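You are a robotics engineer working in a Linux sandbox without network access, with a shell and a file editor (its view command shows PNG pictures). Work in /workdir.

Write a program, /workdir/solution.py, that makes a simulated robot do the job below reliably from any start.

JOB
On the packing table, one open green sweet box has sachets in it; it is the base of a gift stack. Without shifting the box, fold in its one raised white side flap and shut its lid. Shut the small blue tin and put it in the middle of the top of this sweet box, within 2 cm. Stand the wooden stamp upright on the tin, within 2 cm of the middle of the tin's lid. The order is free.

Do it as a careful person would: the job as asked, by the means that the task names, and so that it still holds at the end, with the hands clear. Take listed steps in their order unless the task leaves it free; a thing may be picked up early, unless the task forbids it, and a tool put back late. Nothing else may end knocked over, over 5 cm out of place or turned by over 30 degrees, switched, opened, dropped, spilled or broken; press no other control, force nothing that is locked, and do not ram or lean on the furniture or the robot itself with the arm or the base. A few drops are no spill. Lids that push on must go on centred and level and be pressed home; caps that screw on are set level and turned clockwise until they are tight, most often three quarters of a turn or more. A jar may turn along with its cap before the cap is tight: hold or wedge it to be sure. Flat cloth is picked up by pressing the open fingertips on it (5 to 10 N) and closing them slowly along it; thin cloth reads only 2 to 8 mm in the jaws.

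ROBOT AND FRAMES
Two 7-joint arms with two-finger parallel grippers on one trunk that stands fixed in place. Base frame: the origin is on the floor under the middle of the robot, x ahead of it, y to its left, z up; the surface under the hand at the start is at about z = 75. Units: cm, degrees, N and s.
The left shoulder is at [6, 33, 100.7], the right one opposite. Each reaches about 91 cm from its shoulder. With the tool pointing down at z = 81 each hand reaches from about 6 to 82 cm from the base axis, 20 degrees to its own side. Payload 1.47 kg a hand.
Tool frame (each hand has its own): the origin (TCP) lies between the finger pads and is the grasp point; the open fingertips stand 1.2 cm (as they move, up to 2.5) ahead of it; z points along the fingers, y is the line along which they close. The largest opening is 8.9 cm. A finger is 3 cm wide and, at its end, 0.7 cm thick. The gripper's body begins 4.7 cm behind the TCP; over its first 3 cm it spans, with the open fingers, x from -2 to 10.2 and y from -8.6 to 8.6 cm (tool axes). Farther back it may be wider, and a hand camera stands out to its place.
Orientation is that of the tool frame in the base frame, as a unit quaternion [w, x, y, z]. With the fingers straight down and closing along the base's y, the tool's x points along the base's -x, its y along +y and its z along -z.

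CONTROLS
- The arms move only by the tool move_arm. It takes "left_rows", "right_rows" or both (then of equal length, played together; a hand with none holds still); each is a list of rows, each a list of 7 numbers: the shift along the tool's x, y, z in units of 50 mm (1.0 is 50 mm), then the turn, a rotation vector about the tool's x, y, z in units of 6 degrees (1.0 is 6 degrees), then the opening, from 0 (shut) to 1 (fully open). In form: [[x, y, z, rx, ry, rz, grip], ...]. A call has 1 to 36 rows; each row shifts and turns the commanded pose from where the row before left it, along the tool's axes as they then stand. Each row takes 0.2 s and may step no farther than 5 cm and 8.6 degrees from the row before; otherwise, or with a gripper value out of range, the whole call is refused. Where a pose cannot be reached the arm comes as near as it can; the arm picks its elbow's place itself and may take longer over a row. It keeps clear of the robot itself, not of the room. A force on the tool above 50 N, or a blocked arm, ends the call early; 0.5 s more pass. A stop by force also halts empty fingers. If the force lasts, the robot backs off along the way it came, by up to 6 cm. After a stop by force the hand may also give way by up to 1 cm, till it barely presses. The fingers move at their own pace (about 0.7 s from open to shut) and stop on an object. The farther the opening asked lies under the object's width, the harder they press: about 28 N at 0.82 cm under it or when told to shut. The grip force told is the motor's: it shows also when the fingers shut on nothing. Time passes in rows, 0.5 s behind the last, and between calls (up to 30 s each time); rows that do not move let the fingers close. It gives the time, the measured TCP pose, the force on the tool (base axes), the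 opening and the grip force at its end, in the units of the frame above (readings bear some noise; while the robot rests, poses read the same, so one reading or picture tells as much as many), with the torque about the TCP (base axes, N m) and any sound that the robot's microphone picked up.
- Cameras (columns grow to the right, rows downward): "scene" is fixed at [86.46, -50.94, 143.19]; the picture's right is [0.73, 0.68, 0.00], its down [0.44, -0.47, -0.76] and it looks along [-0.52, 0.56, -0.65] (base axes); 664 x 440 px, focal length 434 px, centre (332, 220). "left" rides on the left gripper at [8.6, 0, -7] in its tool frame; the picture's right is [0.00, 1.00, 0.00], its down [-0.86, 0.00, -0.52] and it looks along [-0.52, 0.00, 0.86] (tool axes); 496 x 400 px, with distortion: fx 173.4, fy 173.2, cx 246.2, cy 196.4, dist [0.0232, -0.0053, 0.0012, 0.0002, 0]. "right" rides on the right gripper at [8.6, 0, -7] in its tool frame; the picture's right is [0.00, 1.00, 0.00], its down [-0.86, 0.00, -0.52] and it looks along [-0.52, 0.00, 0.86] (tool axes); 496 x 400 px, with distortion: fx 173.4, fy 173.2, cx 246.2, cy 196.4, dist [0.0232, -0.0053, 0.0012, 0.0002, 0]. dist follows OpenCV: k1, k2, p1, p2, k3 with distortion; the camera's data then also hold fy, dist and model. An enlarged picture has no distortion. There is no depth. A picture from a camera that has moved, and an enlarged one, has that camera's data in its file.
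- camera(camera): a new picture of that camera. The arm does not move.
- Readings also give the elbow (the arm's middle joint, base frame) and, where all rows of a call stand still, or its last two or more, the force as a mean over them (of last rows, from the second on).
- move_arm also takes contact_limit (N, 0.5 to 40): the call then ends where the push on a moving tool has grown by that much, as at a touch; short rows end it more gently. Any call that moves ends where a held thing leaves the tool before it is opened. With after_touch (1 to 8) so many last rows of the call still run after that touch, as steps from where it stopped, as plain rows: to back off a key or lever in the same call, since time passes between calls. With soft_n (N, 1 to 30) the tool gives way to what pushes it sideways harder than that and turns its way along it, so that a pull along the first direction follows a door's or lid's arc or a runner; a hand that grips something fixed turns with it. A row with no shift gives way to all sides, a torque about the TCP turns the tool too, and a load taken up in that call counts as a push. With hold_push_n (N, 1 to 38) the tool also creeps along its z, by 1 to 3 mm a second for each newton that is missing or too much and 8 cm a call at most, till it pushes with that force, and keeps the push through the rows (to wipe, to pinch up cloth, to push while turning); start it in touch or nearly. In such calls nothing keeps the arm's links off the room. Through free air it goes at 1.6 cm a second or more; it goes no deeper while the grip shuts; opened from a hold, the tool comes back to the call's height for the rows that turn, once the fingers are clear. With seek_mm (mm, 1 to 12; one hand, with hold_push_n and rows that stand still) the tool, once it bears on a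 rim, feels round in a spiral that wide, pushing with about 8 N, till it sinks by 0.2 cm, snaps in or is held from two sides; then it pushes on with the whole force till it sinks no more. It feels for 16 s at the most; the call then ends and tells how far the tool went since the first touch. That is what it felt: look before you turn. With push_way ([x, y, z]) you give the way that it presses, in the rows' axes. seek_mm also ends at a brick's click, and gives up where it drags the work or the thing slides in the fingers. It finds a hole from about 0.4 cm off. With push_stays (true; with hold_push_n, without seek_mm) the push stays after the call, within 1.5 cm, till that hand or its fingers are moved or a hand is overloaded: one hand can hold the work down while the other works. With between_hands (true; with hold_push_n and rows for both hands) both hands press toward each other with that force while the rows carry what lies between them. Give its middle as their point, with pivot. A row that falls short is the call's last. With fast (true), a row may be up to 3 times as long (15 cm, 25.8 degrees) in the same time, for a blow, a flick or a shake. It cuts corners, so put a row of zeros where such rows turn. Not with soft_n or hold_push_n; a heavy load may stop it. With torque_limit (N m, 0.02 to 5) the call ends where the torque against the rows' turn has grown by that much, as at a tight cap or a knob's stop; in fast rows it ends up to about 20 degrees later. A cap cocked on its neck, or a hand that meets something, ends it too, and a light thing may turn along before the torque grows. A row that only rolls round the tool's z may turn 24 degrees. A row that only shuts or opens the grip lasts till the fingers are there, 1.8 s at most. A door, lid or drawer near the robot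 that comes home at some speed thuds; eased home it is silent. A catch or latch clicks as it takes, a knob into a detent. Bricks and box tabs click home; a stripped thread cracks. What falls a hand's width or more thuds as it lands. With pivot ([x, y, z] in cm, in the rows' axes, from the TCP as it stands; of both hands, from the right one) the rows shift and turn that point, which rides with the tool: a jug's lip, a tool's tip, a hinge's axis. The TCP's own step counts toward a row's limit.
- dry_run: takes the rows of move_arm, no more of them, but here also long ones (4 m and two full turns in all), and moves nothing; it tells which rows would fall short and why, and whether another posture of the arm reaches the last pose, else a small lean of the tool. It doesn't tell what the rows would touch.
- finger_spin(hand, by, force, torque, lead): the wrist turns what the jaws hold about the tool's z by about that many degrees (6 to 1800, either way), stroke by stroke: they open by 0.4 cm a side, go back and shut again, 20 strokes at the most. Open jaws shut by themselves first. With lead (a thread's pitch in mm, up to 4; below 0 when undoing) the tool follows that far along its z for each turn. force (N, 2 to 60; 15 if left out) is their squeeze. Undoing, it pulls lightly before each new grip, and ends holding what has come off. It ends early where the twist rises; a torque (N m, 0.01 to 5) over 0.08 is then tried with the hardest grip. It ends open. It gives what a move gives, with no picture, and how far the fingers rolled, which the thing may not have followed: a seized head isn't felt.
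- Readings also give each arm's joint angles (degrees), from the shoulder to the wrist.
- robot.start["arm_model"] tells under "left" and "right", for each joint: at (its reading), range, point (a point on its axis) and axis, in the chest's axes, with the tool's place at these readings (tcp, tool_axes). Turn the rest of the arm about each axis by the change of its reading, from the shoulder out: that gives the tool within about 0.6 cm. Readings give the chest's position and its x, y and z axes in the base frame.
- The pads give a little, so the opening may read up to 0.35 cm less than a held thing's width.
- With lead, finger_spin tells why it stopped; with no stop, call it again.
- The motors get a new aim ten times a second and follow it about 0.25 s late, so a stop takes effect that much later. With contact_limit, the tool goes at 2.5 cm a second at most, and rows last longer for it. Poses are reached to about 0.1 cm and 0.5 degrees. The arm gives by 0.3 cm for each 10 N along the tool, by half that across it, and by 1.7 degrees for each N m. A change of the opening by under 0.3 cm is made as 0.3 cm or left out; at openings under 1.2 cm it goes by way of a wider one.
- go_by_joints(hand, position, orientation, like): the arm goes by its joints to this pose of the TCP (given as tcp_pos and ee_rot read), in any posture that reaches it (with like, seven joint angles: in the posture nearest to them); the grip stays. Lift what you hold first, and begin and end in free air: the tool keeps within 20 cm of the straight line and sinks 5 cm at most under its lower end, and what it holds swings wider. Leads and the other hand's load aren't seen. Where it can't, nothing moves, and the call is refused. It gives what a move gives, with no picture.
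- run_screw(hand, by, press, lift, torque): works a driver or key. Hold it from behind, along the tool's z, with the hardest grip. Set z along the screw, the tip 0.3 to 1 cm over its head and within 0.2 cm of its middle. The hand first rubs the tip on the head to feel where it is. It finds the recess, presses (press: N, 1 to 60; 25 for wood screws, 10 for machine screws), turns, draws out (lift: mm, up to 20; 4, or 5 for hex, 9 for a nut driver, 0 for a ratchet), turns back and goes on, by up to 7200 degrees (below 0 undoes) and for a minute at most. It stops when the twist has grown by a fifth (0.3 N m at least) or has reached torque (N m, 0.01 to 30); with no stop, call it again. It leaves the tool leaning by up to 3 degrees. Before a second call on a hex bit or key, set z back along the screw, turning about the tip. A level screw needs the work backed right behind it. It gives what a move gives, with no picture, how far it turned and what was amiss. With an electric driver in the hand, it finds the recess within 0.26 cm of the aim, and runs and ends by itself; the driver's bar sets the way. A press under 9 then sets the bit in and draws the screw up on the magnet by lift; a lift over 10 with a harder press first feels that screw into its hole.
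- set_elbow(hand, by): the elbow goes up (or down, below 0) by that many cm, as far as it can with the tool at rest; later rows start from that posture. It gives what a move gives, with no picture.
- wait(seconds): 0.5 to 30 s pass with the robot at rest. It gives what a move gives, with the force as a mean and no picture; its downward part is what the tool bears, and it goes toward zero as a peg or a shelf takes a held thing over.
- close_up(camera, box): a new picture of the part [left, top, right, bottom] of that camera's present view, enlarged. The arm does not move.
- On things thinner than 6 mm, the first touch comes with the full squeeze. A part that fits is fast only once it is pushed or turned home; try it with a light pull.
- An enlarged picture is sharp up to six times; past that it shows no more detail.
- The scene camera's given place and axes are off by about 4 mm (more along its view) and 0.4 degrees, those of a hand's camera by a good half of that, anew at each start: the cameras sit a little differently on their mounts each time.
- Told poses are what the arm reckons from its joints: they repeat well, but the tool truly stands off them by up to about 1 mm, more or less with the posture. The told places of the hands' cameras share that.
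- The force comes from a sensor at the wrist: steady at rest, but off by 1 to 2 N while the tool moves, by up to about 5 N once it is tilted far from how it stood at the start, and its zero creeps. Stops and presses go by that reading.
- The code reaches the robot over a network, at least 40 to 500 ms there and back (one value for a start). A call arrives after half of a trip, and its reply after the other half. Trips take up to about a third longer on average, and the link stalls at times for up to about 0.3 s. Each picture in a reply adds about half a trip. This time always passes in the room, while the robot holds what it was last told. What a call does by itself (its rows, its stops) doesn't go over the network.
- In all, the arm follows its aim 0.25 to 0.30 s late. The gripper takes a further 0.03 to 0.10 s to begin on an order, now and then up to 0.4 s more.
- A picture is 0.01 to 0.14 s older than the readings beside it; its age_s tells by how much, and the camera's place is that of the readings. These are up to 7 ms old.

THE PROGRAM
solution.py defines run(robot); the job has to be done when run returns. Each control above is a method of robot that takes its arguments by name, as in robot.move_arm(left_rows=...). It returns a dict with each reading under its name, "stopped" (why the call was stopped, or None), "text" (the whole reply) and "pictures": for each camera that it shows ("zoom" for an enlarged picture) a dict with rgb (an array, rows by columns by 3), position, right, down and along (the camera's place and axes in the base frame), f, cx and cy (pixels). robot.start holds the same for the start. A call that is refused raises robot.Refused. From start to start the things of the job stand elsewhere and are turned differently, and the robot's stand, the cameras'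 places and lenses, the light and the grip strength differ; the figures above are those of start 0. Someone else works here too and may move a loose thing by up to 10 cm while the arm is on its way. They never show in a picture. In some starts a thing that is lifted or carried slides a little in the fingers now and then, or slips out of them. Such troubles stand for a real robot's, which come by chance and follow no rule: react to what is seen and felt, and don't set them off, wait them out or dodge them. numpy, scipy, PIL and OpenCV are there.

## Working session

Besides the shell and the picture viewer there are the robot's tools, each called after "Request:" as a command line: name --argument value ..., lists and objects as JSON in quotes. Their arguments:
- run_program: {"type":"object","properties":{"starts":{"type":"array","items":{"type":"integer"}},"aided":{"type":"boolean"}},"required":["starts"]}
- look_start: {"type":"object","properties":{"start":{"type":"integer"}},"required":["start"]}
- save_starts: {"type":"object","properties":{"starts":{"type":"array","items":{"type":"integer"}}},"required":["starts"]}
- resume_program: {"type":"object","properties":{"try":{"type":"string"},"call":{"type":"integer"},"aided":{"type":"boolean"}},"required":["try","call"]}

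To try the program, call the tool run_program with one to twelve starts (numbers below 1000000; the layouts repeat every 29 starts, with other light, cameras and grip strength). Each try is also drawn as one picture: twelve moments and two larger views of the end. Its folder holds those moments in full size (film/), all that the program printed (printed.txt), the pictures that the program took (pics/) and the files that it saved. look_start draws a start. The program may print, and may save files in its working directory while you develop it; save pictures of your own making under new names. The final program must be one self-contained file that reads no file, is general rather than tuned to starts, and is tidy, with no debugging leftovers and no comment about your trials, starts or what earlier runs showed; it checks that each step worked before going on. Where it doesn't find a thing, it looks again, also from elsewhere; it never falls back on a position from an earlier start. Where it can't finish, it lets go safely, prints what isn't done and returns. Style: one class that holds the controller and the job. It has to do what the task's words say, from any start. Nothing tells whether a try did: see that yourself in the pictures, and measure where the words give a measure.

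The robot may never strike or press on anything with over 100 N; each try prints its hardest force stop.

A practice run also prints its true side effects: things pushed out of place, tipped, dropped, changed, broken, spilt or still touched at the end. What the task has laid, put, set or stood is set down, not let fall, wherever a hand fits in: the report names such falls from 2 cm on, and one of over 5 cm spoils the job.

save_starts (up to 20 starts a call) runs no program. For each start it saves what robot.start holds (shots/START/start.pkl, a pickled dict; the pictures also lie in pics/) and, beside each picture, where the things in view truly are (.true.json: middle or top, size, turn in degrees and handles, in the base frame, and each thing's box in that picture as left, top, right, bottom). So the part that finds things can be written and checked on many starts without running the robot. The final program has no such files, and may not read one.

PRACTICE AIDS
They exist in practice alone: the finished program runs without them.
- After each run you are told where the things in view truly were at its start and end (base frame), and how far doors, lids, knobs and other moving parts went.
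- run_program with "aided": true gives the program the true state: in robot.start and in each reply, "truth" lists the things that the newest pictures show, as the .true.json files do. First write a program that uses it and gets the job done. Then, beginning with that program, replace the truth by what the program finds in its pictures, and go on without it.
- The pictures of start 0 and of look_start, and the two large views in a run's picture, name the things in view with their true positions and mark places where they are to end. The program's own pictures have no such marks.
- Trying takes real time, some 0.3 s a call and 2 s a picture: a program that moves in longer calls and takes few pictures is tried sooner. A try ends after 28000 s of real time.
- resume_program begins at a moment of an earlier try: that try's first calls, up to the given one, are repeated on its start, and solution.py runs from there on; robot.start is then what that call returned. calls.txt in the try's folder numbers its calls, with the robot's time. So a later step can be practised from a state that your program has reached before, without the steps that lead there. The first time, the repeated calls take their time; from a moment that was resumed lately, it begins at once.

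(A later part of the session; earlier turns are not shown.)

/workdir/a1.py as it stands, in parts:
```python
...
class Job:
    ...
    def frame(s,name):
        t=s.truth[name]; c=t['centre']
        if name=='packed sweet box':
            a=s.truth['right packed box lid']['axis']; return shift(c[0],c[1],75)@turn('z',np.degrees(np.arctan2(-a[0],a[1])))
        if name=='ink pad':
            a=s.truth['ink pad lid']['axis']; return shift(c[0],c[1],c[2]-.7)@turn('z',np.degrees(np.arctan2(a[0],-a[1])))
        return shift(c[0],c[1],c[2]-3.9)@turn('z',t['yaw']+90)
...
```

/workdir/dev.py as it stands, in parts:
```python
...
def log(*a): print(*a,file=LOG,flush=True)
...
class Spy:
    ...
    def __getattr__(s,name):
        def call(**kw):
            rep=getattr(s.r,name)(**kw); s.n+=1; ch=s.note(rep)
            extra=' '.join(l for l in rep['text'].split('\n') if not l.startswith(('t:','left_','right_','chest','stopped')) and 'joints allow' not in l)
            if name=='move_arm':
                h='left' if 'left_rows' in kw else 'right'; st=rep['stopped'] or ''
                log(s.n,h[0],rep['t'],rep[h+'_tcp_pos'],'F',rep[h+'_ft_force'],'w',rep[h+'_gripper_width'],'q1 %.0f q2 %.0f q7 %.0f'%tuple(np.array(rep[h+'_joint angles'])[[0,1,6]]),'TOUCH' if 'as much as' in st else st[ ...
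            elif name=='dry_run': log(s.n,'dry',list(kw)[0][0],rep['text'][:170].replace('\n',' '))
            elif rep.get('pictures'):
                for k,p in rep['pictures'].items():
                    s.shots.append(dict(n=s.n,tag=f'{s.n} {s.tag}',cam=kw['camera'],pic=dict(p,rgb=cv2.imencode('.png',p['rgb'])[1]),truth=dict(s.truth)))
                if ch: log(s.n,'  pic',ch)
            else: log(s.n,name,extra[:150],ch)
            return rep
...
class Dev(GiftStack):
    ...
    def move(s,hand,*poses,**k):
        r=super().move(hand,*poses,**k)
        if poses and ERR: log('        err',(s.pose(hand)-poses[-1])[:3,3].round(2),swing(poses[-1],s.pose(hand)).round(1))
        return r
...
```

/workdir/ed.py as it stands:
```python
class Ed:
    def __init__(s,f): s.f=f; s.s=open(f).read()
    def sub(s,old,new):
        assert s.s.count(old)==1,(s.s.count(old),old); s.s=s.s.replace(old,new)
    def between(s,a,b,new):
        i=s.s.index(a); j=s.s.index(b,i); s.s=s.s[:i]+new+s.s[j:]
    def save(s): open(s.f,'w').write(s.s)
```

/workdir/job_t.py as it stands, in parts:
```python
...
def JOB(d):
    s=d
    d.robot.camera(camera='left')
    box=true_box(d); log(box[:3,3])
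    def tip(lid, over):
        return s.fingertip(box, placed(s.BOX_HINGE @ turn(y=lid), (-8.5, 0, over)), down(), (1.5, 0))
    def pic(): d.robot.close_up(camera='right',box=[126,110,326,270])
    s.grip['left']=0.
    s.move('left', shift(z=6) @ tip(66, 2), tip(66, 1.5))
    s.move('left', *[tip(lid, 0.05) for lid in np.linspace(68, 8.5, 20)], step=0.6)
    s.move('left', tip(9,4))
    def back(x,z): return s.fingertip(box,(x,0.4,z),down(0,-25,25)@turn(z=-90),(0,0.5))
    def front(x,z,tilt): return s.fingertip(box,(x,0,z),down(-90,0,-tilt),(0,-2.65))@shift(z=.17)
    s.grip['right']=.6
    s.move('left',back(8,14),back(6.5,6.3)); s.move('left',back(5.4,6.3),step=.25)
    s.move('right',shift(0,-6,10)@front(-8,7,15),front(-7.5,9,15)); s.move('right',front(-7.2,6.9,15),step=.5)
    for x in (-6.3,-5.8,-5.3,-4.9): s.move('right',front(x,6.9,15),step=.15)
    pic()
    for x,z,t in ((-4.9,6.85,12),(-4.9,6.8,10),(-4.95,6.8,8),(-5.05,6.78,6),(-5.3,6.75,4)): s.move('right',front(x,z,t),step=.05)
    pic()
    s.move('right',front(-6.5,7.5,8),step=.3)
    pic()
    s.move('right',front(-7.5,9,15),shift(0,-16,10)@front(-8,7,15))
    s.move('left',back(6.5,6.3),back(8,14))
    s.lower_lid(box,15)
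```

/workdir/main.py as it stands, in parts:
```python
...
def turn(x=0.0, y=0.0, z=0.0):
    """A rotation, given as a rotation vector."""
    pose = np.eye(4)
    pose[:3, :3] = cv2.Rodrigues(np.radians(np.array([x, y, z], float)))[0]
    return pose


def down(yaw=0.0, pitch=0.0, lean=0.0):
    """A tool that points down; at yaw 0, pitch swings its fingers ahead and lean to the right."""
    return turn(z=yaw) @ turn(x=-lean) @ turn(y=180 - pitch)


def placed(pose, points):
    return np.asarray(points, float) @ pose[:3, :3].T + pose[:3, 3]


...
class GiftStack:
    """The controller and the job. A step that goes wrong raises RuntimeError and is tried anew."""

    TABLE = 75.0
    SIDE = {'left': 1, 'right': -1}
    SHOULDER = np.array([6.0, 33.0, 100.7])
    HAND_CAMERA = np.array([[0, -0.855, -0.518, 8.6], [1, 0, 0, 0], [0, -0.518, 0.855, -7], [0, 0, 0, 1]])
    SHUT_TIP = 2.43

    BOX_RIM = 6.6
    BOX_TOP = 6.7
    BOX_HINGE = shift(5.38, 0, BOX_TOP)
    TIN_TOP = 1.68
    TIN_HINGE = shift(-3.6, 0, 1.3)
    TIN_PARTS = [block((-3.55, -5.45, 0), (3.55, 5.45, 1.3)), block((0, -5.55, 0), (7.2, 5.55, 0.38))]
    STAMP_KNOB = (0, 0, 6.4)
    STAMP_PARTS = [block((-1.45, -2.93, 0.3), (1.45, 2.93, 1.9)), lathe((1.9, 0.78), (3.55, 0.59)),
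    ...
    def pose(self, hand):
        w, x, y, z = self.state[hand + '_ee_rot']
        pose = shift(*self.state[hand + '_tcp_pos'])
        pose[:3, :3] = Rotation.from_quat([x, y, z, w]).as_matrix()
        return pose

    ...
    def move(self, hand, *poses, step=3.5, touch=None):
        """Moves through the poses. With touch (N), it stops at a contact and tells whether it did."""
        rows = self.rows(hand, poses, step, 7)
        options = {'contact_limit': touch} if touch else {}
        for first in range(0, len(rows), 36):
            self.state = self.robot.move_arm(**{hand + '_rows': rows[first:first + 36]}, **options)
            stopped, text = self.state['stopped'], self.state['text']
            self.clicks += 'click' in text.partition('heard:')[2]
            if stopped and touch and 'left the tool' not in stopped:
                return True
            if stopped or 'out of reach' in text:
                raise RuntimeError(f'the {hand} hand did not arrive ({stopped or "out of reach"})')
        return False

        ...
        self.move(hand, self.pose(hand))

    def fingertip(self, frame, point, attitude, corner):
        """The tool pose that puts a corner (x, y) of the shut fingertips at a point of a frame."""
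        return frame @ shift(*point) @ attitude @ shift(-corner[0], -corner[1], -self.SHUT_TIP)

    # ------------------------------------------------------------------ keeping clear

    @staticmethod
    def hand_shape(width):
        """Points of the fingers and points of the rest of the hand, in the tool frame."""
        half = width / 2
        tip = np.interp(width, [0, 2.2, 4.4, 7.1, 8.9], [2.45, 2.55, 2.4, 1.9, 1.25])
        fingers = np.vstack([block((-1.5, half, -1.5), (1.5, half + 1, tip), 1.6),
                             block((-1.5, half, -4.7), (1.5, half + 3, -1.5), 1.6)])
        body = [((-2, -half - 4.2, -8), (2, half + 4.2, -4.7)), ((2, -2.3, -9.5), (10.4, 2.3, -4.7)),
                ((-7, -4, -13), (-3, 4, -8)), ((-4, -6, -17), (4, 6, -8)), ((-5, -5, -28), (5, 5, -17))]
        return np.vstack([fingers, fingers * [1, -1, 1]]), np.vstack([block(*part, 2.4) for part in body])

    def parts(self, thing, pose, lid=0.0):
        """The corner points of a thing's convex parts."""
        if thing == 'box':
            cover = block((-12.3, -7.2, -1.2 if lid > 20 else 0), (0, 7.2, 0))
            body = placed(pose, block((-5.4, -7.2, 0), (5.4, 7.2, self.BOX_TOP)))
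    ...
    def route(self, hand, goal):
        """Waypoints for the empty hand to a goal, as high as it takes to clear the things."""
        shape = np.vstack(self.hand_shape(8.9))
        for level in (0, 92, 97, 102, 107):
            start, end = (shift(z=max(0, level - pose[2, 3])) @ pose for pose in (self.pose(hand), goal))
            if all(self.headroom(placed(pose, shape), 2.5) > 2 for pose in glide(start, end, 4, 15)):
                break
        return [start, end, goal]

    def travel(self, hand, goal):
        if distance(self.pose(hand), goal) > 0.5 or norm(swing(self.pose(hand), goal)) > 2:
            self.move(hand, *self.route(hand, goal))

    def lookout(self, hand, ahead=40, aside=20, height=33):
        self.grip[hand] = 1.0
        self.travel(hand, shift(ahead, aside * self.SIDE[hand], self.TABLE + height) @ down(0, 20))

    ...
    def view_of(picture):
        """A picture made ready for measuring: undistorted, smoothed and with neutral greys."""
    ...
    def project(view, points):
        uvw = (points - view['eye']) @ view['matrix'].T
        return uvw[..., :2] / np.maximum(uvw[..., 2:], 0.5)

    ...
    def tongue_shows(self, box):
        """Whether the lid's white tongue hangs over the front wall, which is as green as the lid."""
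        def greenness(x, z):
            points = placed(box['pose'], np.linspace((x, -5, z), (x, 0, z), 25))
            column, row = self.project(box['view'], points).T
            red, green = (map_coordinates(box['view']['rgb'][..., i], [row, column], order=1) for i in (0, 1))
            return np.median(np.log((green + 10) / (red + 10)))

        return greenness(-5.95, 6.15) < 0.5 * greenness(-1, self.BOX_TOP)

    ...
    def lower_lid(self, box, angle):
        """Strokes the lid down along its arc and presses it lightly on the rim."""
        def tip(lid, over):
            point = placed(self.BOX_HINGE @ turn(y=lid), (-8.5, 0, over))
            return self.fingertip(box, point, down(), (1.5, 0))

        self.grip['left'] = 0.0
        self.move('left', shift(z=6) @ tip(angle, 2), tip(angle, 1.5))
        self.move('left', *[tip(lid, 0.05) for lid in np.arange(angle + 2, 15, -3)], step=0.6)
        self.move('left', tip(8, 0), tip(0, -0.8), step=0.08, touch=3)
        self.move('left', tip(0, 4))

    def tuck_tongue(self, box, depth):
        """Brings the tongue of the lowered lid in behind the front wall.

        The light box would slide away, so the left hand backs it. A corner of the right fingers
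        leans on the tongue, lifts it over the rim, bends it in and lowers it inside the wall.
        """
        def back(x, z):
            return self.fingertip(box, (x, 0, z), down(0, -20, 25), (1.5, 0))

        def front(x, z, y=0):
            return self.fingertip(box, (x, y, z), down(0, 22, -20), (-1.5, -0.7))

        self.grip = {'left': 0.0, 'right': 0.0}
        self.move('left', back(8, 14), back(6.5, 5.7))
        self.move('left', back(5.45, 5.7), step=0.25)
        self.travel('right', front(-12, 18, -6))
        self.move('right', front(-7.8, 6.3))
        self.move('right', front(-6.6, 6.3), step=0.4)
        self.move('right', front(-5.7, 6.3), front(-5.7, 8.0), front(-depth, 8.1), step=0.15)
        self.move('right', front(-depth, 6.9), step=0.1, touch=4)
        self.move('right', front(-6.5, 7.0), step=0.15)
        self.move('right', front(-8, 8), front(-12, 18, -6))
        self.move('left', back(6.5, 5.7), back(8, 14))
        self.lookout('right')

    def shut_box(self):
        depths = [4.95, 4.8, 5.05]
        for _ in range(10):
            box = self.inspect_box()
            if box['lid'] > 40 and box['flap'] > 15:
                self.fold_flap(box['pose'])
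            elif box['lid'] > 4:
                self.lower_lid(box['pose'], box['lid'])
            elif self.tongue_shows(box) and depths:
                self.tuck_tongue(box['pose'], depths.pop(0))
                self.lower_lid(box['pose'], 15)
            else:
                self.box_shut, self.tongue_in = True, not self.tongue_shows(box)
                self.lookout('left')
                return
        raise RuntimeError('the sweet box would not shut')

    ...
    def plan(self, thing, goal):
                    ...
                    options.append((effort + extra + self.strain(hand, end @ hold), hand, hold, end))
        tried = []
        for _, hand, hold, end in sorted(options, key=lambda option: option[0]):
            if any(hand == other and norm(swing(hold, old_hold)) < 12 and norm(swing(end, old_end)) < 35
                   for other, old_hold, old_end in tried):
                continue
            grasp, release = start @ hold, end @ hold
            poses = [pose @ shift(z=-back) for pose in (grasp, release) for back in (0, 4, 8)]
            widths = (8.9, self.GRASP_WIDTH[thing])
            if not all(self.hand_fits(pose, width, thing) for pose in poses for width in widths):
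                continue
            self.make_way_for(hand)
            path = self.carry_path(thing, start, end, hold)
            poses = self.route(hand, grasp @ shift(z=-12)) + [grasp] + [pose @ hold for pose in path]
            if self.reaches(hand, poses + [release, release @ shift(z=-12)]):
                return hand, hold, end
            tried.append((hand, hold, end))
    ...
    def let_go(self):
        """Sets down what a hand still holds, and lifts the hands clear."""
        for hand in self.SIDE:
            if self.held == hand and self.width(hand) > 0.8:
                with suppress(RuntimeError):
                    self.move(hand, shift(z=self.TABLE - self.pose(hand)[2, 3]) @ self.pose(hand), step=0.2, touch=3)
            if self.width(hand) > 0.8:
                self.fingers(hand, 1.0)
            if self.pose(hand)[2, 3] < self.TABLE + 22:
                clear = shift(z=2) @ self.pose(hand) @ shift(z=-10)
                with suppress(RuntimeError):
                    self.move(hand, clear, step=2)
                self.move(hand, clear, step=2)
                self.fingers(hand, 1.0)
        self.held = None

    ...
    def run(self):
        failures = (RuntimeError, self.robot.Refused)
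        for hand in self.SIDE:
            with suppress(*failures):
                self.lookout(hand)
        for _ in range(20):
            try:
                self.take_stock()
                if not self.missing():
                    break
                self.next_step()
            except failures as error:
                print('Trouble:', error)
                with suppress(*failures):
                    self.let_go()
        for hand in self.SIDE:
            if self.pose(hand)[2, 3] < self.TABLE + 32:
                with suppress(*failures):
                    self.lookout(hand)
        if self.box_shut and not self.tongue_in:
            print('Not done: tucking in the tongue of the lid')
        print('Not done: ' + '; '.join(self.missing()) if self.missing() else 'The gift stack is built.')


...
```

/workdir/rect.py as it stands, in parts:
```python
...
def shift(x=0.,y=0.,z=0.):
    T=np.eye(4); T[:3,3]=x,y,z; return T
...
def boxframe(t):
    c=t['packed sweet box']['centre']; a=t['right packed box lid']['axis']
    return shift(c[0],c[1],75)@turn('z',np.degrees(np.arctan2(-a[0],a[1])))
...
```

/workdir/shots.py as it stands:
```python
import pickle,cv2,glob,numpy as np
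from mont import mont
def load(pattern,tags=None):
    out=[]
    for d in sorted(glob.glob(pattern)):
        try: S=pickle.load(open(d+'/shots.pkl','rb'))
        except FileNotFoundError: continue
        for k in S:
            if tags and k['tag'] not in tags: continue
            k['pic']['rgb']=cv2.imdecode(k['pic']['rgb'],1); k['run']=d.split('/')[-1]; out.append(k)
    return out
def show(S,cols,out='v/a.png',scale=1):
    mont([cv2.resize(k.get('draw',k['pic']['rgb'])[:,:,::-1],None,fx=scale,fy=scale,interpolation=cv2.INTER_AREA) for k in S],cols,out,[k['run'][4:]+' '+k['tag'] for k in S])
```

Request:
resume_program --try "014_start1" --call 10 --aided true

```text
start 1: the program crashed; ended at 66 s after 20 calls; force stops 0; side effects: none; picture: runs/016_start1/film.png
truly, at the start (base frame, cm): right packed box right dust flap middle [55.7, 10.5, 82.2], turned to 29.9 degrees (shut 0.0, open 150.0); right packed box lid middle [56.9, 17.2, 86.5], turned to 66.0 degrees (shut 0.0, open 115.0); ink pad lid middle [47.5, -11.8, 79.3], turned to 49.9 degrees (shut 0.0, open 135.0); ink pad middle [48.9, -11.9, 75.7], turned 86.0 degrees; right packed box top top [56.9, 17.2, 86.6], turned -75.0 degrees; rubber stamp middle [68.9, -33.2, 78.9], turned -94.0 degrees; right packed box tuck flap middle [54.0, 16.4, 91.7], turned to 62.1 degrees (shut 10.0, open 80.0); right packed box left dust flap middle [52.5, 22.1, 81.5], turned to -0.0 degrees (shut 0.0, open 150.0); sweet sachet middle [54.1, 16.5, 77.8], turned 16.0 degrees; packed sweet box middle [53.8, 16.3, 78.3], turned -75.0 degrees; sweet sachet middle [54.1, 16.5, 77.2], turned 16.0 degrees; sweet sachet middle [54.1, 16.5, 76.6], turned 16.0 degrees
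truly, at the end (base frame, cm): right packed box right dust flap middle [54.8, 10.3, 81.5], turned to -0.0 degrees (shut 0.0, open 150.0); right packed box lid middle [53.1, 16.0, 82.2], turned to 5.7 degrees (shut 0.0, open 115.0); ink pad lid middle [47.5, -11.8, 79.3], turned to 49.9 degrees (shut 0.0, open 135.0); ink pad middle [48.9, -11.9, 75.7], turned 86.0 degrees; right packed box top top [53.1, 16.0, 82.2], turned -75.0 degrees; rubber stamp middle [68.9, -33.2, 78.9], turned -94.0 degrees; right packed box tuck flap middle [48.1, 14.7, 81.7], turned to 5.7 degrees (shut 10.0, open 80.0); right packed box left dust flap middle [51.8, 21.8, 81.5], turned to -0.0 degrees (shut 0.0, open 150.0); sweet sachet middle [53.3, 16.2, 77.8], turned 16.0 degrees; packed sweet box middle [53.0, 16.0, 78.3], turned -75.0 degrees; sweet sachet middle [53.3, 16.2, 77.2], turned 16.0 degrees; sweet sachet middle [53.3, 16.2, 76.6], turned 16.0 degrees; sweet sachet middle [53.3, 16.2, 76.1], turned 16.0 degrees; sweet sachet middle [53.4, 17.2, 75.5], turned 16.0 degrees; sweet sachet middle [64.9, 9.9, 75.3], turned 144.0 degrees; sweet sachet middle [70.9, 20.8, 75.8], turned -55.0 degrees
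truly, parts that move: right packed box right dust flap turns from 0 (shut) to 150 (open) degrees: 29.9 at the start, -0 to 29.9 on the way, -0 at the end; right packed box lid turns from 0 (shut) to 115 (open) degrees: 66 at the start, 5.7 to 66 on the way, 5.7 at the end; ink pad lid turns from 0 (shut) to 135 (open) degrees: 49.9 at the start, 49.9 to 49.9 on the way, 49.9 at the end; right packed box tuck flap turns from 10 (shut) to 80 (open) degrees: 62.1 at the start, -4.2 to 62.1 on the way, 5.7 at the end; right packed box left dust flap turns from 0 (shut) to 150 (open) degrees: -0 at the start, -0 to -0 on the way, -0 at the end
Traceback (most recent call last):
  File "solution.py", line 999, in run
    try: JOB(Dev(spy))
         ~~~^^^^^^^^^^
  File "solution.py", line 1025, in JOB
    s.move('right',front(-6.5,7.5,8),step=.3)
    ~~~~~~^^^^^^^^^^^^^^^^^^^^^^^^^^^^^^^^^^^
  File "solution.py", line 977, in move
    r=super().move(hand,*poses,**k)
  File "solution.py", line 155, in move
    raise RuntimeError(f'the {hand} hand did not arrive ({stopped or "out of reach"})')
RuntimeError: the right hand did not arrive (stopped in row 6 (right hand): the held thing left the tool; the commanded pose is now the measured one)
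```

```bash
cd /workdir && cat > lg.sh <<'E'
#!/bin/bash
# compact log: joins err lines to the move before them
awk '/^        err/{printf " | %s", substr($0,9); next}{printf "\n%s", $0}' "$1/log.txt" | sed 's/  */ /g' | cut -c1-${2:-220}
E
chmod +x lg.sh; ./lg.sh runs/016_start1
```

```text
[53.8 16.3 75. ]
2 l 27.0 [58.42, 17.46, 92.55] F [-0.3, -0.3, 0.1] w 0.0 q1 27 q2 17 q7 -152 | err [-0.01 -0.08 0.04] [0.1 0.1 0.4]
3 l 32.1 [52.39, 15.95, 85.42] F [-0.3, -0.1, 0.0] w 0.0 q1 29 q2 13 q7 -147 lid=8.9 | err [ 0.06 0.04 -0.02] [ 0.1 0. -0.1]
4 l 33.3 [52.9, 16.05, 89.38] F [0.0, -0.5, -0.5] w 0.0 q1 29 q2 10 q7 -146 lid=8.8 | err [-0.04 -0.02 -0.03] [-0.4 0.1 -0.1]
5 l 37.4 [61.27, 19.54, 83.2] F [0.0, 0.1, 0.0] w 0.0 q1 14 q2 43 q7 -96 | err [ 0.08 -0.02 0.1 ] [-0.1 -0.2 0.1]
6 l 39.5 [60.08, 19.33, 83.02] F [-0.1, 0.0, 0.1] w 0.0 q1 15 q2 40 q7 -96 box=(53.7,16.3,78.3,-75.0,0) | err [-0.04 0.05 -0.08] [ 0.3 0.1 -0.3]
7 r 43.9 [48.34, 14.86, 86.97] F [0.4, -0.7, 0.0] w 5.29 q1 81 q2 35 q7 -64 | err [-0.12 -0.01 0.1 ] [0.1 0. 0. ]
8 r 45.8 [48.79, 14.93, 84.71] F [1.2, -0.5, -0.1] w 5.29 q1 80 q2 38 q7 -65 | err [ 0.04 -0.02 -0.06] [0.1 0. 0. ]
9 r 47.9 [49.53, 15.22, 84.71] F [0.4, -0.8, 0.1] w 5.32 q1 79 q2 39 q7 -66 lid=10.9 tuck=46.1 box=(53.8,16.3,78.3,-75.0,0) | err [-0.09 0.04 -0.06] [0.3 0. 0. ]
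10 r 50.3 [50.19, 15.26, 84.73] F [-0.5, -0.5, 0.1] w 5.32 q1 78 q2 40 q7 -66 lid=13.4 tuck=22.7 box=(53.8,16.2,78.3,-74.0,0) | err [ 0.08 -0.05 -0.04] [-0.3 -0.1 -0. ]
11 r 51.8 [50.62, 15.43, 84.75] F [-0.4, -0.8, -0.1] w 5.32 q1 77 q2 41 q7 -66 heard: thud lid=14.4 tuck=10.5 box=(53.8,16.3,78.3,-74.0,0) | err [ 0.03 -0.01 -0.02] [ 0.3 -0. -0.1]
12 r 53.3 [50.89, 15.55, 84.78] F [-0.6, -0.3, -0.1] w 5.32 q1 77 q2 41 q7 -67 lid=15.0 tuck=1.6 box=(53.8,16.3,78.3,-75.0,0) | err [-0.08 0.01 0.01] [-0.3 0.3 -0. ]
13 pic lid=14.9
14 r 56.0 [51.15, 15.65, 84.68] F [-1.0, 0.4, 1.3] w 5.4 q1 74 q2 42 q7 -67 lid=15.0 tuck=-2.4 | err [0.03 0.07 0.07] [-0.4 -0.1 0.1]
15 r 57.9 [51.18, 15.62, 84.48] F [-0.8, -0.5, 0.8] w 5.37 q1 72 q2 44 q7 -68 lid=11.2 tuck=-4.2 | err [-0.03 0.01 -0.01] [ 0.1 -0.2 -0.1]
16 r 59.3 [51.23, 15.58, 84.43] F [-2.5, -1.0, 2.4] w 5.37 q1 71 q2 44 q7 -68 lid=9.6 tuck=-3.3 | err [-0.02 -0.04 0.02] [-0.3 -0. -0.2]
17 r 60.8 [51.32, 15.64, 84.46] F [-1.4, -0.3, 2.9] w 5.4 q1 69 q2 45 q7 -69 lid=8.8 tuck=-0.6 | err [0.08 0.03 0.16] [-0.1 0.3 0.3]
18 r 63.2 [51.22, 15.56, 84.3] F [0.7, 0.7, 4.2] w 5.48 q1 68 q2 46 q7 -69 lid=6.2 tuck=5.3 box=(53.8,16.2,78.3,-75.0,0) | err [ 0.14 -0.01 0.11] [-0.5 -0. -0.3]
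19 pic lid=6.1 tuck=5.4
20 r 65.5 [49.92, 15.2, 84.71] F [0.6, -0.4, -0.2] w 5.29 q1 71 q2 43 q7 -68 stopped in row 6 (right hand): the held thing left the tool; the commanded pose is now the lid=5.7 tuck=5.7 box=(53.0,16.0,78.3,-75.0,0)
Traceback (most recent call last):
 File "solution.py", line 999, in run
 try: JOB(Dev(spy))
 ~~~^^^^^^^^^^
 File "solution.py", line 1025, in JOB
 s.move('right',front(-6.5,7.5,8),step=.3)
 ~~~~~~^^^^^^^^^^^^^^^^^^^^^^^^^^^^^^^^^^^
 File "solution.py", line 977, in move
 r=super().move(hand,*poses,**k)
 File "solution.py", line 155, in move
 raise RuntimeError(f'the {hand} hand did not arrive ({stopped or "out of reach"})')
RuntimeError: the right hand did not arrive (stopped in row 6 (right hand): the held thing left the tool; the commanded pose is now the measured one)
```

```bash
cd /workdir
python3 - <<'E'
from ed import Ed
e=Ed('main.py')
e.sub("""            if stopped and touch and 'left the tool' not in stopped:
                return True
""","""            parted = bool(stopped) and 'left the tool' in stopped
            if parted and not self.held:
                return self.move(hand, poses[-1], step=step, touch=touch)
            if stopped and touch and not parted:
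                return True
""")
e.save()
e=Ed('job_t.py')
e.between("    s.grip['left']=0.","    def back(","    s.lower_lid(box,66)\n")
e.between("    s.move('right',shift(0,-6,10)","    s.move('left',back(6.5,6.3),back(8,14))","""    s.move('right',shift(0,-6,10)@front(-8,7,25),front(-7.5,9,25)); s.move('right',front(-7.3,5.3,25),step=.5)
    for x,z,t in ((-6.4,5.3,25),(-5.9,5.4,25),(-5.7,6.1,20),(-5.55,6.9,15),(-5.05,6.9,15)): s.move('right',front(x,z,t),step=.15)
    pic()
    for x,z,t in ((-5.05,6.9,12),(-5.05,6.85,10),(-5.05,6.85,8),(-5.1,6.8,6),(-5.4,6.8,4)): s.move('right',front(x,z,t),step=.05)
    pic()
    s.move('right',front(-5.6,6.9,12),step=.05)
    s.move('right',front(-6.5,7.5,15),step=.3)
    pic()
    s.move('right',front(-7.5,9,15),shift(0,-16,10)@front(-8,7,15))
""")
e.sub("    s.lower_lid(box,15)","    s.lower_lid(box,15)\n    s.move('left',tip(0,1));s.move('left',tip(0,-.8),step=.08,touch=6); s.move('left',tip(0,3))")
e.save()
E
cat main.py dev.py job_t.py > solution.py
cat > ttongue.py <<'E'
import sys,time,pickle
from main import *
from shots import load,show
from rect import boxframe
class R: start=pickle.load(open('shots/0/start.pkl','rb'))
s=GiftStack(R); out=[]
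for k in load(sys.argv[1]):
    if 'box' not in k['tag'] or k['cam']!='left' or k['pic']['f']<180: continue
    T=k['truth']; B=boxframe(T); v=s.view_of(k['pic']); lid=T['right packed box lid']['now']; tuck=T['right packed box tuck flap']['now']
    if lid>4 or T['ink pad']['centre'][2]>80 or norm(placed(inv(B),v['eye'])-[-15.5,0,30.7])>3: continue
    def col(x,z):
        c,r=s.project(v,placed(B,np.linspace((x,-5,z),(x,0,z),25))).T
        return np.median([map_coordinates(v['rgb'][...,i],[r,c],order=1) for i in range(3)],1)
    g=lambda c: np.log((c[1]+10)/(c[0]+10))
    a,b,w=col(-5.95,6.15),col(-1,6.7),col(-5.4,.8)
    print(k['run'][4:],k['tag'],'tuck',tuck,'front',a.round(),'%.3f'%g(a),'lid',b.round(),'%.3f'%g(b),'wall',w.round(),'%.3f'%g(w)); out.append(k)
show(out[::max(1,len(out)//8)][:8],4,scale=.75)
E
python3 ttongue.py 'runs/01[34]*'
```

```text
start1 54 box tuck 58.0 front [170. 167. 169.] -0.020 lid [171. 155. 147.] -0.091 wall [85. 89. 85.] 0.039
start1 71 box tuck 58.0 front [164. 162. 164.] -0.014 lid [168. 154. 145.] -0.084 wall [68. 71. 67.] 0.040
start1 83 box tuck 58.0 front [165. 162. 164.] -0.017 lid [168. 154. 143.] -0.087 wall [68. 67. 63.] -0.003
start12 52 box tuck 59.4 front [166. 163. 166.] -0.018 lid [167. 134. 133.] -0.200 wall [81. 84. 82.] 0.029
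start12 69 box tuck 59.4 front [162. 160. 162.] -0.011 lid [167. 142. 132.] -0.154 wall [78. 83. 78.] 0.054
start2 36 box tuck 59.1 front [163. 161. 163.] -0.014 lid [160. 148. 139.] -0.079 wall [81. 86. 83.] 0.055
start2 53 box tuck 59.1 front [164. 161. 163.] -0.017 lid [161. 151. 141.] -0.060 wall [84. 86. 83.] 0.020
start27 52 box tuck 9.9 front [102. 114. 107.] 0.097 lid [170. 128. 110.] -0.262 wall [75. 77. 74.] 0.025
start27 69 box tuck 9.9 front [102. 113. 107.] 0.092 lid [170. 129. 120.] -0.258 wall [70. 73. 71.] 0.034
start1 17 box tuck 62.1 front [169. 165. 168.] -0.019 lid [163. 144. 137.] -0.119 wall [77. 78. 75.] 0.009
start1 34 box tuck 64.6 front [170. 166. 169.] -0.024 lid [165. 142. 132.] -0.140 wall [79. 79. 77.] 0.004
start1 51 box tuck 65.0 front [170. 166. 169.] -0.023 lid [165. 143. 131.] -0.134 wall [77. 77. 75.] -0.004
start1 68 box tuck 64.8 front [170. 166. 169.] -0.025 lid [164. 141. 140.] -0.137 wall [77. 76. 74.] -0.010
start12 17 box tuck 64.1 front [161. 159. 161.] -0.017 lid [164. 133. 127.] -0.194 wall [71. 72. 69.] 0.017
start12 34 box tuck 64.8 front [166. 163. 165.] -0.016 lid [165. 157. 144.] -0.048 wall [86. 84. 82.] -0.015
start12 51 box tuck 64.5 front [165. 162. 165.] -0.015 lid [166. 147. 134.] -0.113 wall [103. 103. 100.] 0.007
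start27 17 box tuck 66.5 front [161. 159. 160.] -0.011 lid [167. 131. 116.] -0.226 wall [71. 76. 72.] 0.058
start8 17 box tuck 63.5 front [162. 161. 162.] -0.007 lid [165. 154. 142.] -0.064 wall [63. 67. 62.] 0.057
start8 34 box tuck 65.4 front [163. 162. 164.] -0.008 lid [165. 149. 139.] -0.090 wall [64. 67. 64.] 0.052
start8 51 box tuck 64.7 front [162. 161. 162.] -0.006 lid [165. 150. 141.] -0.090 wall [66. 71. 67.] 0.057
start8 68 box tuck 64.1 front [162. 161. 163.] -0.008 lid [164. 150. 144.] -0.081 wall [64. 69. 63.] 0.053
```

Request:
resume_program --try "014_start1" --call 10 --aided true

```text
start 1: the program ran to its end; ended at 108 s after 33 calls; force stops 0; side effects: none; picture: runs/017_start1/film.png
truly, at the start (base frame, cm): right packed box right dust flap middle [55.7, 10.5, 82.2], turned to 29.9 degrees (shut 0.0, open 150.0); right packed box lid middle [56.9, 17.2, 86.5], turned to 66.0 degrees (shut 0.0, open 115.0); ink pad lid middle [47.5, -11.8, 79.3], turned to 49.9 degrees (shut 0.0, open 135.0); ink pad middle [48.9, -11.9, 75.7], turned 86.0 degrees; right packed box top top [56.9, 17.2, 86.6], turned -75.0 degrees; rubber stamp middle [68.9, -33.2, 78.9], turned -94.0 degrees; right packed box tuck flap middle [54.0, 16.4, 91.7], turned to 62.1 degrees (shut 10.0, open 80.0); right packed box left dust flap middle [52.5, 22.1, 81.5], turned to -0.0 degrees (shut 0.0, open 150.0); sweet sachet middle [54.1, 16.5, 77.8], turned 16.0 degrees; packed sweet box middle [53.8, 16.3, 78.3], turned -75.0 degrees; sweet sachet middle [54.1, 16.5, 77.2], turned 16.0 degrees; sweet sachet middle [54.1, 16.5, 76.6], turned 16.0 degrees
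truly, at the end (base frame, cm): right packed box right dust flap middle [55.4, 10.6, 81.5], turned to -0.0 degrees (shut 0.0, open 150.0); right packed box lid middle [53.7, 16.3, 81.6], turned to -0.0 degrees (shut 0.0, open 115.0); ink pad lid middle [47.5, -11.8, 79.3], turned to 49.9 degrees (shut 0.0, open 135.0); ink pad middle [48.9, -11.9, 75.7], turned 86.0 degrees; right packed box top top [53.6, 16.3, 81.7], turned -75.0 degrees; rubber stamp middle [68.9, -33.2, 78.9], turned -94.0 degrees; right packed box tuck flap middle [48.7, 15.0, 80.7], turned to 9.9 degrees (shut 10.0, open 80.0); right packed box left dust flap middle [52.3, 22.1, 81.5], turned to -0.0 degrees (shut 0.0, open 150.0); sweet sachet middle [53.9, 16.5, 77.8], turned 16.0 degrees; packed sweet box middle [53.6, 16.3, 78.3], turned -75.0 degrees; sweet sachet middle [53.9, 16.5, 77.2], turned 16.0 degrees; sweet sachet middle [53.9, 16.5, 76.6], turned 16.0 degrees; sweet sachet middle [53.9, 16.5, 76.1], turned 16.0 degrees; sweet sachet middle [53.9, 17.5, 75.5], turned 15.0 degrees; sweet sachet middle [64.9, 9.9, 75.3], turned 144.0 degrees; sweet sachet middle [70.9, 20.8, 75.8], turned -55.0 degrees
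truly, parts that move: right packed box right dust flap turns from 0 (shut) to 150 (open) degrees: 29.9 at the start, -0 to 29.9 on the way, -0 at the end; right packed box lid turns from 0 (shut) to 115 (open) degrees: 66 at the start, -0 to 66 on the way, -0 at the end; ink pad lid turns from 0 (shut) to 135 (open) degrees: 49.9 at the start, 49.9 to 49.9 on the way, 49.9 at the end; right packed box tuck flap turns from 10 (shut) to 80 (open) degrees: 62.1 at the start, 1.8 to 72.8 on the way, 9.9 at the end; right packed box left dust flap turns from 0 (shut) to 150 (open) degrees: -0 at the start, -0 to -0 on the way, -0 at the end
```

```bash
cd /workdir && ./lg.sh runs/017_start1
```

```text
[53.8 16.3 75. ]
== lower_lid
2 l 26.8 [58.54, 17.51, 92.59] F [-0.1, 0.1, 0.3] w 0.0 q1 27 q2 17 q7 -152 | err [ 0.11 -0.03 0.08] [0.1 0.1 0.4]
3 l 31.7 [52.55, 15.94, 86.6] F [-0.4, -0.1, 0.2] w 0.0 q1 29 q2 12 q7 -147 lid=16.9 | err [-0.06 -0.04 -0.06] [ 0.1 0.1 -0.1]
4 l 39.2 [52.39, 15.9, 84.17] F [0.4, 0.0, 1.0] w 0.0 q1 29 q2 14 q7 -146 TOUCH lid=0.6 tuck=72.8 | err [0.15 0.02 0.84] [-0.3 -0. -0.1]
5 l 40.5 [52.22, 15.94, 88.06] F [0.1, -0.4, -0.4] w 0.0 q1 29 q2 10 q7 -146 lid=1.0 tuck=63.2 | err [-0.02 0.06 -0.07] [ 0.2 -0.1 -0.1]
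6 l 44.5 [61.13, 19.6, 83.26] F [-0.2, 0.0, 0.1] w 0.0 q1 12 q2 42 q7 -95 | err [-0.06 0.04 0.16] [ 0. -0.1 -0.2]
7 l 46.4 [60.12, 19.25, 83.09] F [0.0, 0.2, -0.4] w 0.0 q1 13 q2 40 q7 -96 box=(53.7,16.3,78.3,-75.0,0) | err [-0. -0.03 -0.01] [ 0. -0.1 -0.2]
8 r 50.8 [47.9, 14.7, 87.22] F [0.6, -0.4, -0.3] w 5.29 q1 82 q2 30 q7 -51 | err [-0.05 -0.03 0.05] [-0.1 0.1 -0.1]
9 r 53.3 [48.11, 14.86, 83.45] F [0.9, -0.5, -0.1] w 5.29 q1 80 q2 34 q7 -52 | err [-0.04 0.07 -0.02] [ 0.5 0.2 -0.1]
10 r 55.6 [48.94, 14.93, 83.43] F [0.2, -0.3, -0.3] w 5.32 q1 79 q2 35 q7 -51 lid=1.8 tuck=56.4 box=(53.8,16.3,78.3,-74.0,0) | err [-0.08 -0.09 -0.04] [ 0. -0.2 0.4]
11 r 57.4 [49.57, 15.18, 83.61] F [-0.1, -0.8, -0.8] w 5.32 q1 78 q2 36 q7 -52 lid=5.3 tuck=30.8 box=(53.8,16.3,78.3,-75.0,0) | err [0.07 0.03 0.04] [-0.3 -0.2 -0.2]
12 r 60.1 [49.9, 15.26, 83.96] F [0.2, -0.5, -0.4] w 5.32 q1 74 q2 36 q7 -58 lid=8.4 tuck=26.4 | err [-0.05 -0.01 -0.17] [0.1 0.3 0.1]
13 r 62.4 [50.36, 15.39, 84.82] F [-0.7, -0.5, 0.0] w 5.32 q1 70 q2 38 q7 -60 lid=14.3 tuck=18.8 | err [0.01 0.02 0.05] [-0.1 0. -0.2]
14 r 64.0 [50.76, 15.49, 84.8] F [-0.6, -1.1, -0.5] w 5.32 q1 70 q2 38 q7 -60 heard: thud lid=15.0 tuck=5.7 | err [-0.07 -0.01 0.03] [-0.1 -0.3 0.1]
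16 r 66.6 [51.01, 15.58, 84.76] F [-0.9, -1.4, 2.2] w 5.4 q1 67 q2 40 q7 -62 lid=15.4 tuck=3.7 | err [0.04 0.04 0.1 ] [-0.1 0. 0.1]
17 r 68.5 [51.04, 15.54, 84.37] F [-1.6, -1.0, 1.0] w 5.32 q1 66 q2 41 q7 -63 lid=9.4 tuck=2.1 | err [-0.02 -0.03 -0.17] [ 0.1 -0.1 -0. ]
18 r 70.1 [51.18, 15.55, 84.56] F [-2.3, -0.5, 1.3] w 5.32 q1 64 q2 42 q7 -64 lid=10.5 tuck=1.8 | err [ 0.03 -0.04 0.1 ] [ 0. 0.2 -0.3]
19 r 72.1 [51.19, 15.62, 84.29] F [-2.5, -0.5, 2.3] w 5.37 q1 63 q2 43 q7 -64 lid=6.2 tuck=5.1 box=(53.8,16.4,78.3,-75.0,0) | err [-0. 0.02 -0.03] [ 0.1 -0.1 0. ]
20 r 73.9 [51.11, 15.54, 84.31] F [1.3, 0.6, 1.4] w 5.37 q1 62 q2 44 q7 -64 lid=5.7 tuck=5.7 box=(53.7,16.3,78.3,-75.0,0) | err [ 0.12 -0.01 0.07] [-0.6 -0.1 0.1]
21 pic lid=5.5 tuck=5.8
22 r 78.5 [50.35, 15.31, 84.55] F [0.7, -0.3, -0.2] w 5.29 q1 67 q2 39 q7 -62 lid=4.3 tuck=6.4 box=(53.6,16.3,78.3,-75.0,0) | err [-0.09 -0.09 -0.11] [0.6 0.2 0.1]
23 r 80.3 [49.48, 15.17, 85.41] F [0.7, -0.3, -0.2] w 5.29 q1 71 q2 36 q7 -59 | err [0.05 0.04 0.04] [ 0.1 -0. 0.1]
25 r 83.3 [47.97, -1.3, 94.89] F [1.0, -0.3, 0.0] w 5.29 q1 73 q2 3 q7 -62 | err [-0.01 -0.04 0.02] [ 0.1 -0. 0.1]
26 l 85.7 [62.68, 19.97, 90.72] F [-0.3, 0.1, -0.4] w 0.0 q1 11 q2 40 q7 -91 | err [ 0.04 0.02 -0.08] [-0.1 0.1 0.3]
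== lower_lid
27 l 89.6 [52.87, 15.99, 87.8] F [-0.5, -0.2, 0.5] w 0.0 q1 26 q2 11 q7 -146 | err [-0.02 -0.07 0.02] [ 0.2 -0.3 -0.1]
28 l 91.6 [52.6, 16.02, 86.74] F [-0.3, -0.3, 0.2] w 0.0 q1 26 q2 12 q7 -146 | err [-0.01 0.04 0.08] [-0. 0.2 -0.1]
29 l 99.7 [52.24, 15.94, 84.1] F [-0.2, 0.0, 0.8] w 0.0 q1 29 q2 14 q7 -147 TOUCH heard: thud, thud lid=-0.0 tuck=9.9 | err [0. 0.06 0.77] [-0.1 0.2 -0.1]
30 l 101.0 [52.16, 15.87, 88.11] F [0.0, 0.0, -0.2] w 0.0 q1 29 q2 10 q7 -146 | err [-0.08 -0.01 -0.02] [ 0. -0.1 0.1]
31 l 102.2 [52.27, 15.84, 85.13] F [0.0, -0.4, 0.1] w 0.0 q1 28 q2 13 q7 -146 | err [ 0.03 -0.04 -0. ] [-0. 0. -0.1]
32 l 106.7 [52.31, 15.86, 84.1] F [-0.5, 0.2, 0.6] w 0.0 q1 28 q2 14 q7 -147 TOUCH | err [ 0.07 -0.02 0.77] [-0. 0. -0.1]
33 l 107.7 [52.21, 15.91, 87.07] F [0.0, 0.4, 0.1] w 0.0 q1 28 q2 11 q7 -146 | err [-0.03 0.03 -0.06] [0. 0. 0.1]
```

View /workdir/v/a.png

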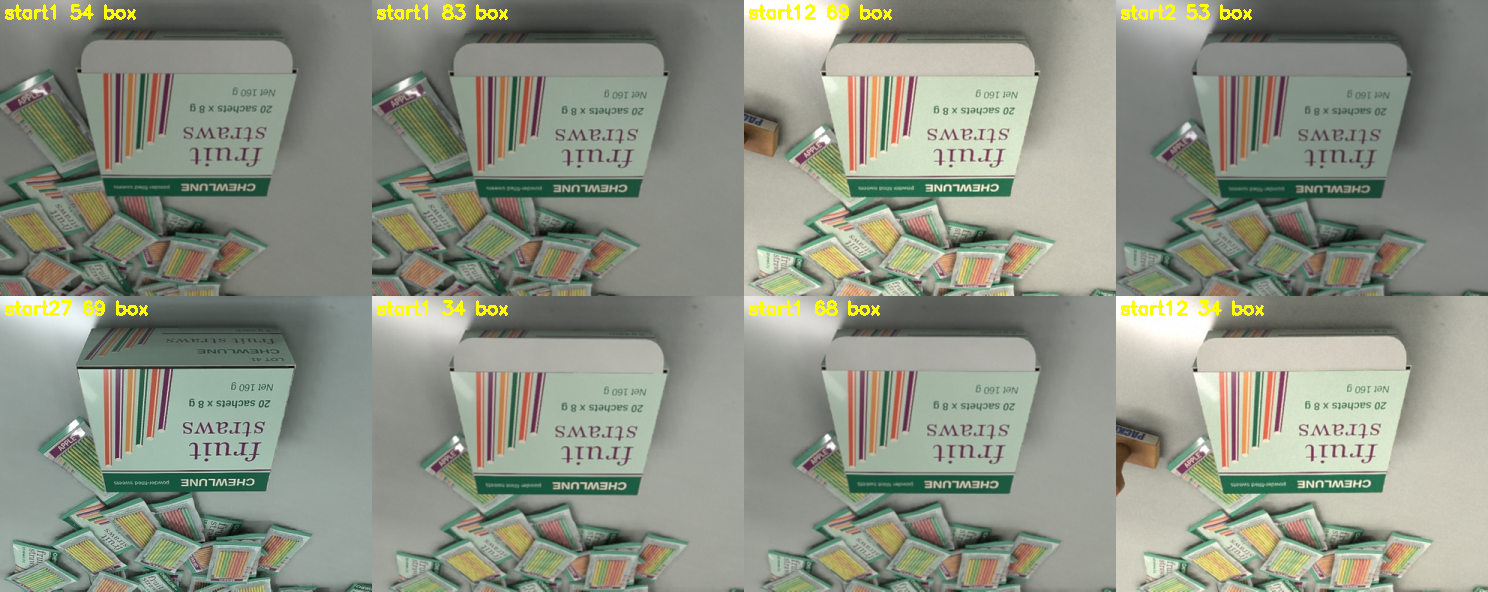

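```bash
cd /workdir && python3 - <<'E'
from ed import Ed
e=Ed('main.py')
e.sub("""            parted = bool(stopped) and 'left the tool' in stopped
            if parted and not self.held:
                return self.move(hand, poses[-1], step=step, touch=touch)
            if stopped and touch and not parted:
                return True
""","""            if stopped and 'left the tool' in stopped:
                if not self.held:
                    return self.move(hand, poses[-1], step=step, touch=touch)
                self.held = None
                raise RuntimeError(f'the load slipped out of the {hand} hand')
            if stopped and touch:
                return True
""")
e.sub("""                clear = shift(z=2) @ self.pose(hand) @ shift(z=-10)
                with suppress(RuntimeError):
                    self.move(hand, clear, step=2)
                self.move(hand, clear, step=2)
""","""                self.move(hand, shift(z=2) @ self.pose(hand) @ shift(z=-10), step=2)
""")
e.sub("""    def fingertip(self, frame, point, attitude, corner):
        \"\"\"The tool pose that puts a corner (x, y) of the shut fingertips at a point of a frame.\"\"\"
        return frame @ shift(*point) @ attitude @ shift(-corner[0], -corner[1], -self.SHUT_TIP)
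""","""    @staticmethod
    def tip_length(width):
        return np.interp(width, [0, 2.2, 4.4, 5.3, 7.1, 8.9], [2.43, 2.54, 2.38, 2.26, 1.86, 1.22])

    def fingertip(self, frame, point, attitude, corner, width=0.0):
        \"\"\"The tool pose that puts a corner (x, y) of the fingertips at a point of a frame.\"\"\"
        return frame @ shift(*point) @ attitude @ shift(-corner[0], -corner[1], -self.tip_length(width))
""")
e.sub("    SHUT_TIP = 2.43\n","    OPEN = 8.9\n")
e.sub("""    @staticmethod
    def hand_shape(width):""","""    def hand_shape(self, width):""")
e.sub("""        half = width / 2
        tip = np.interp(width, [0, 2.2, 4.4, 7.1, 8.9], [2.45, 2.55, 2.4, 1.9, 1.25])
""","""        half, tip = width / 2, self.tip_length(width)
""")
e.sub("self.hand_shape(8.9)","self.hand_shape(self.OPEN)")
e.sub("widths = (8.9,","widths = (self.OPEN,")
e.sub("greenness(-1, self.BOX_TOP)","greenness(-4.65, self.BOX_TOP)")
e.sub("np.linspace((x, -5, z), (x, 0, z), 25)","np.linspace((x, -5.5, z), (x, 0, z), 25)")
e.sub("step=0.08, touch=3)\n        self.move('left', tip(0, 4))","step=0.08, touch=5)\n        self.move('left', tip(0, 4))")
e.between("        The light box would slide away, so","    def shut_box(self):",'''        The light box would slide away, so the left hand backs it. One pad of the half-open right
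        hand pushes the tongue's edge in, lifts it over the rim and then serves as a shoehorn,
        while the hand tips till its other finger has brought the lid down.
        """
        def back(x, z):
            return self.fingertip(box, (x, 0.4, z), down(0, -25, 25) @ turn(z=-90), (0, 0.5))

        def pad(x, z, lean):
            return self.fingertip(box, (x, 0, z), down(-90, 0, -lean), (0, -width / 2), width)

        width = 5.3
        self.grip = {'left': 0.0, 'right': width / self.OPEN}
        self.move('left', back(8, 14), back(6.5, 6.3))
        self.move('left', back(5.4, 6.3), step=0.25)
        self.travel('right', pad(-8, 16, 25))
        self.move('right', pad(-7.5, 9, 25))
        if not self.move('right', pad(-7.3, 5.3, 25), step=0.4, touch=5):
            self.move('right', pad(-5.9, 5.4, 25), pad(-5.55, 6.9, 15), pad(-depth, 6.9, 15), step=0.15, touch=10)
            self.move('right', pad(-depth, 6.85, 7), pad(-5.35, 6.8, 4), step=0.04, touch=10)
            self.move('right', pad(-5.6, 6.9, 14), step=0.08)
        self.move('right', pad(-7, 8, 15), step=0.5)
        self.move('right', pad(-8, 16, 15))
        self.lookout('right')
        self.move('left', back(6.5, 6.3), back(8, 14))

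''')
e.sub("depths = [4.95, 4.8, 5.05]","depths = [5.03, 4.85, 4.95]")
e.sub("""            with suppress(*failures):
                self.lookout(hand)
        for _ in range(20):""","""            with suppress(*failures):
                self.lookout(hand)
                self.state = self.robot.set_elbow(hand=hand, by=15)
        for _ in range(20):""")
e.save()
e=Ed('dev.py')
e.sub("else: log(s.n,name,extra[:150],ch)","else: log(s.n,name,rep.get('left_joint angles'),rep.get('right_joint angles'),extra[:150],ch)")
e.sub("'q1 %.0f q2 %.0f q7 %.0f'%tuple(np.array(rep[h+'_joint angles'])[[0,1,6]])","'q %.0f %.0f %.0f..%.0f'%tuple(np.array(rep[h+'_joint angles'])[[0,1,2,6]])")
e.save()
E
sed -i 's/col(-1,6.7)/col(-4.65,6.7)/' ttongue.py; python3 ttongue.py 'runs/01[34]*' | cut -c1-90; cat main.py dev.py > solution.py
```

```text
start1 54 box tuck 58.0 front [170. 167. 169.] -0.020 lid [171. 158. 147.] -0.077 wall [85
start1 71 box tuck 58.0 front [164. 162. 164.] -0.014 lid [167. 152. 147.] -0.089 wall [68
start1 83 box tuck 58.0 front [165. 162. 164.] -0.017 lid [168. 153. 143.] -0.088 wall [68
start12 52 box tuck 59.4 front [166. 163. 166.] -0.018 lid [168. 130. 119.] -0.237 wall [8
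start12 69 box tuck 59.4 front [162. 160. 162.] -0.011 lid [165. 130. 114.] -0.222 wall [7
start2 36 box tuck 59.1 front [163. 161. 163.] -0.014 lid [163. 145. 135.] -0.108 wall [81
start2 53 box tuck 59.1 front [164. 161. 163.] -0.017 lid [164. 145. 136.] -0.113 wall [84
start27 52 box tuck 9.9 front [102. 114. 107.] 0.097 lid [164. 134. 121.] -0.187 wall [75.
start27 69 box tuck 9.9 front [102. 113. 107.] 0.092 lid [165. 136. 122.] -0.183 wall [70.
start1 17 box tuck 62.1 front [169. 165. 168.] -0.019 lid [165. 155. 148.] -0.057 wall [77
start1 34 box tuck 64.6 front [170. 166. 169.] -0.024 lid [164. 154. 143.] -0.064 wall [79
start1 51 box tuck 65.0 front [170. 166. 169.] -0.023 lid [165. 151. 143.] -0.081 wall [77
start1 68 box tuck 64.8 front [170. 166. 169.] -0.025 lid [164. 156. 150.] -0.045 wall [77
start12 17 box tuck 64.1 front [161. 159. 161.] -0.017 lid [160. 142. 132.] -0.115 wall [7
start12 34 box tuck 64.8 front [166. 163. 165.] -0.016 lid [165. 156. 152.] -0.048 wall [8
start12 51 box tuck 64.5 front [165. 162. 165.] -0.015 lid [165. 147. 141.] -0.110 wall [1
start27 17 box tuck 66.5 front [161. 159. 160.] -0.011 lid [161. 141. 123.] -0.130 wall [7
start8 17 box tuck 63.5 front [162. 161. 162.] -0.007 lid [165. 164. 157.] -0.007 wall [63
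start8 34 box tuck 65.4 front [163. 162. 164.] -0.008 lid [165. 150. 140.] -0.087 wall [64
start8 51 box tuck 64.7 front [162. 161. 162.] -0.006 lid [164. 157. 149.] -0.039 wall [66
start8 68 box tuck 64.1 front [162. 161. 163.] -0.008 lid [165. 155. 144.] -0.056 wall [64
```

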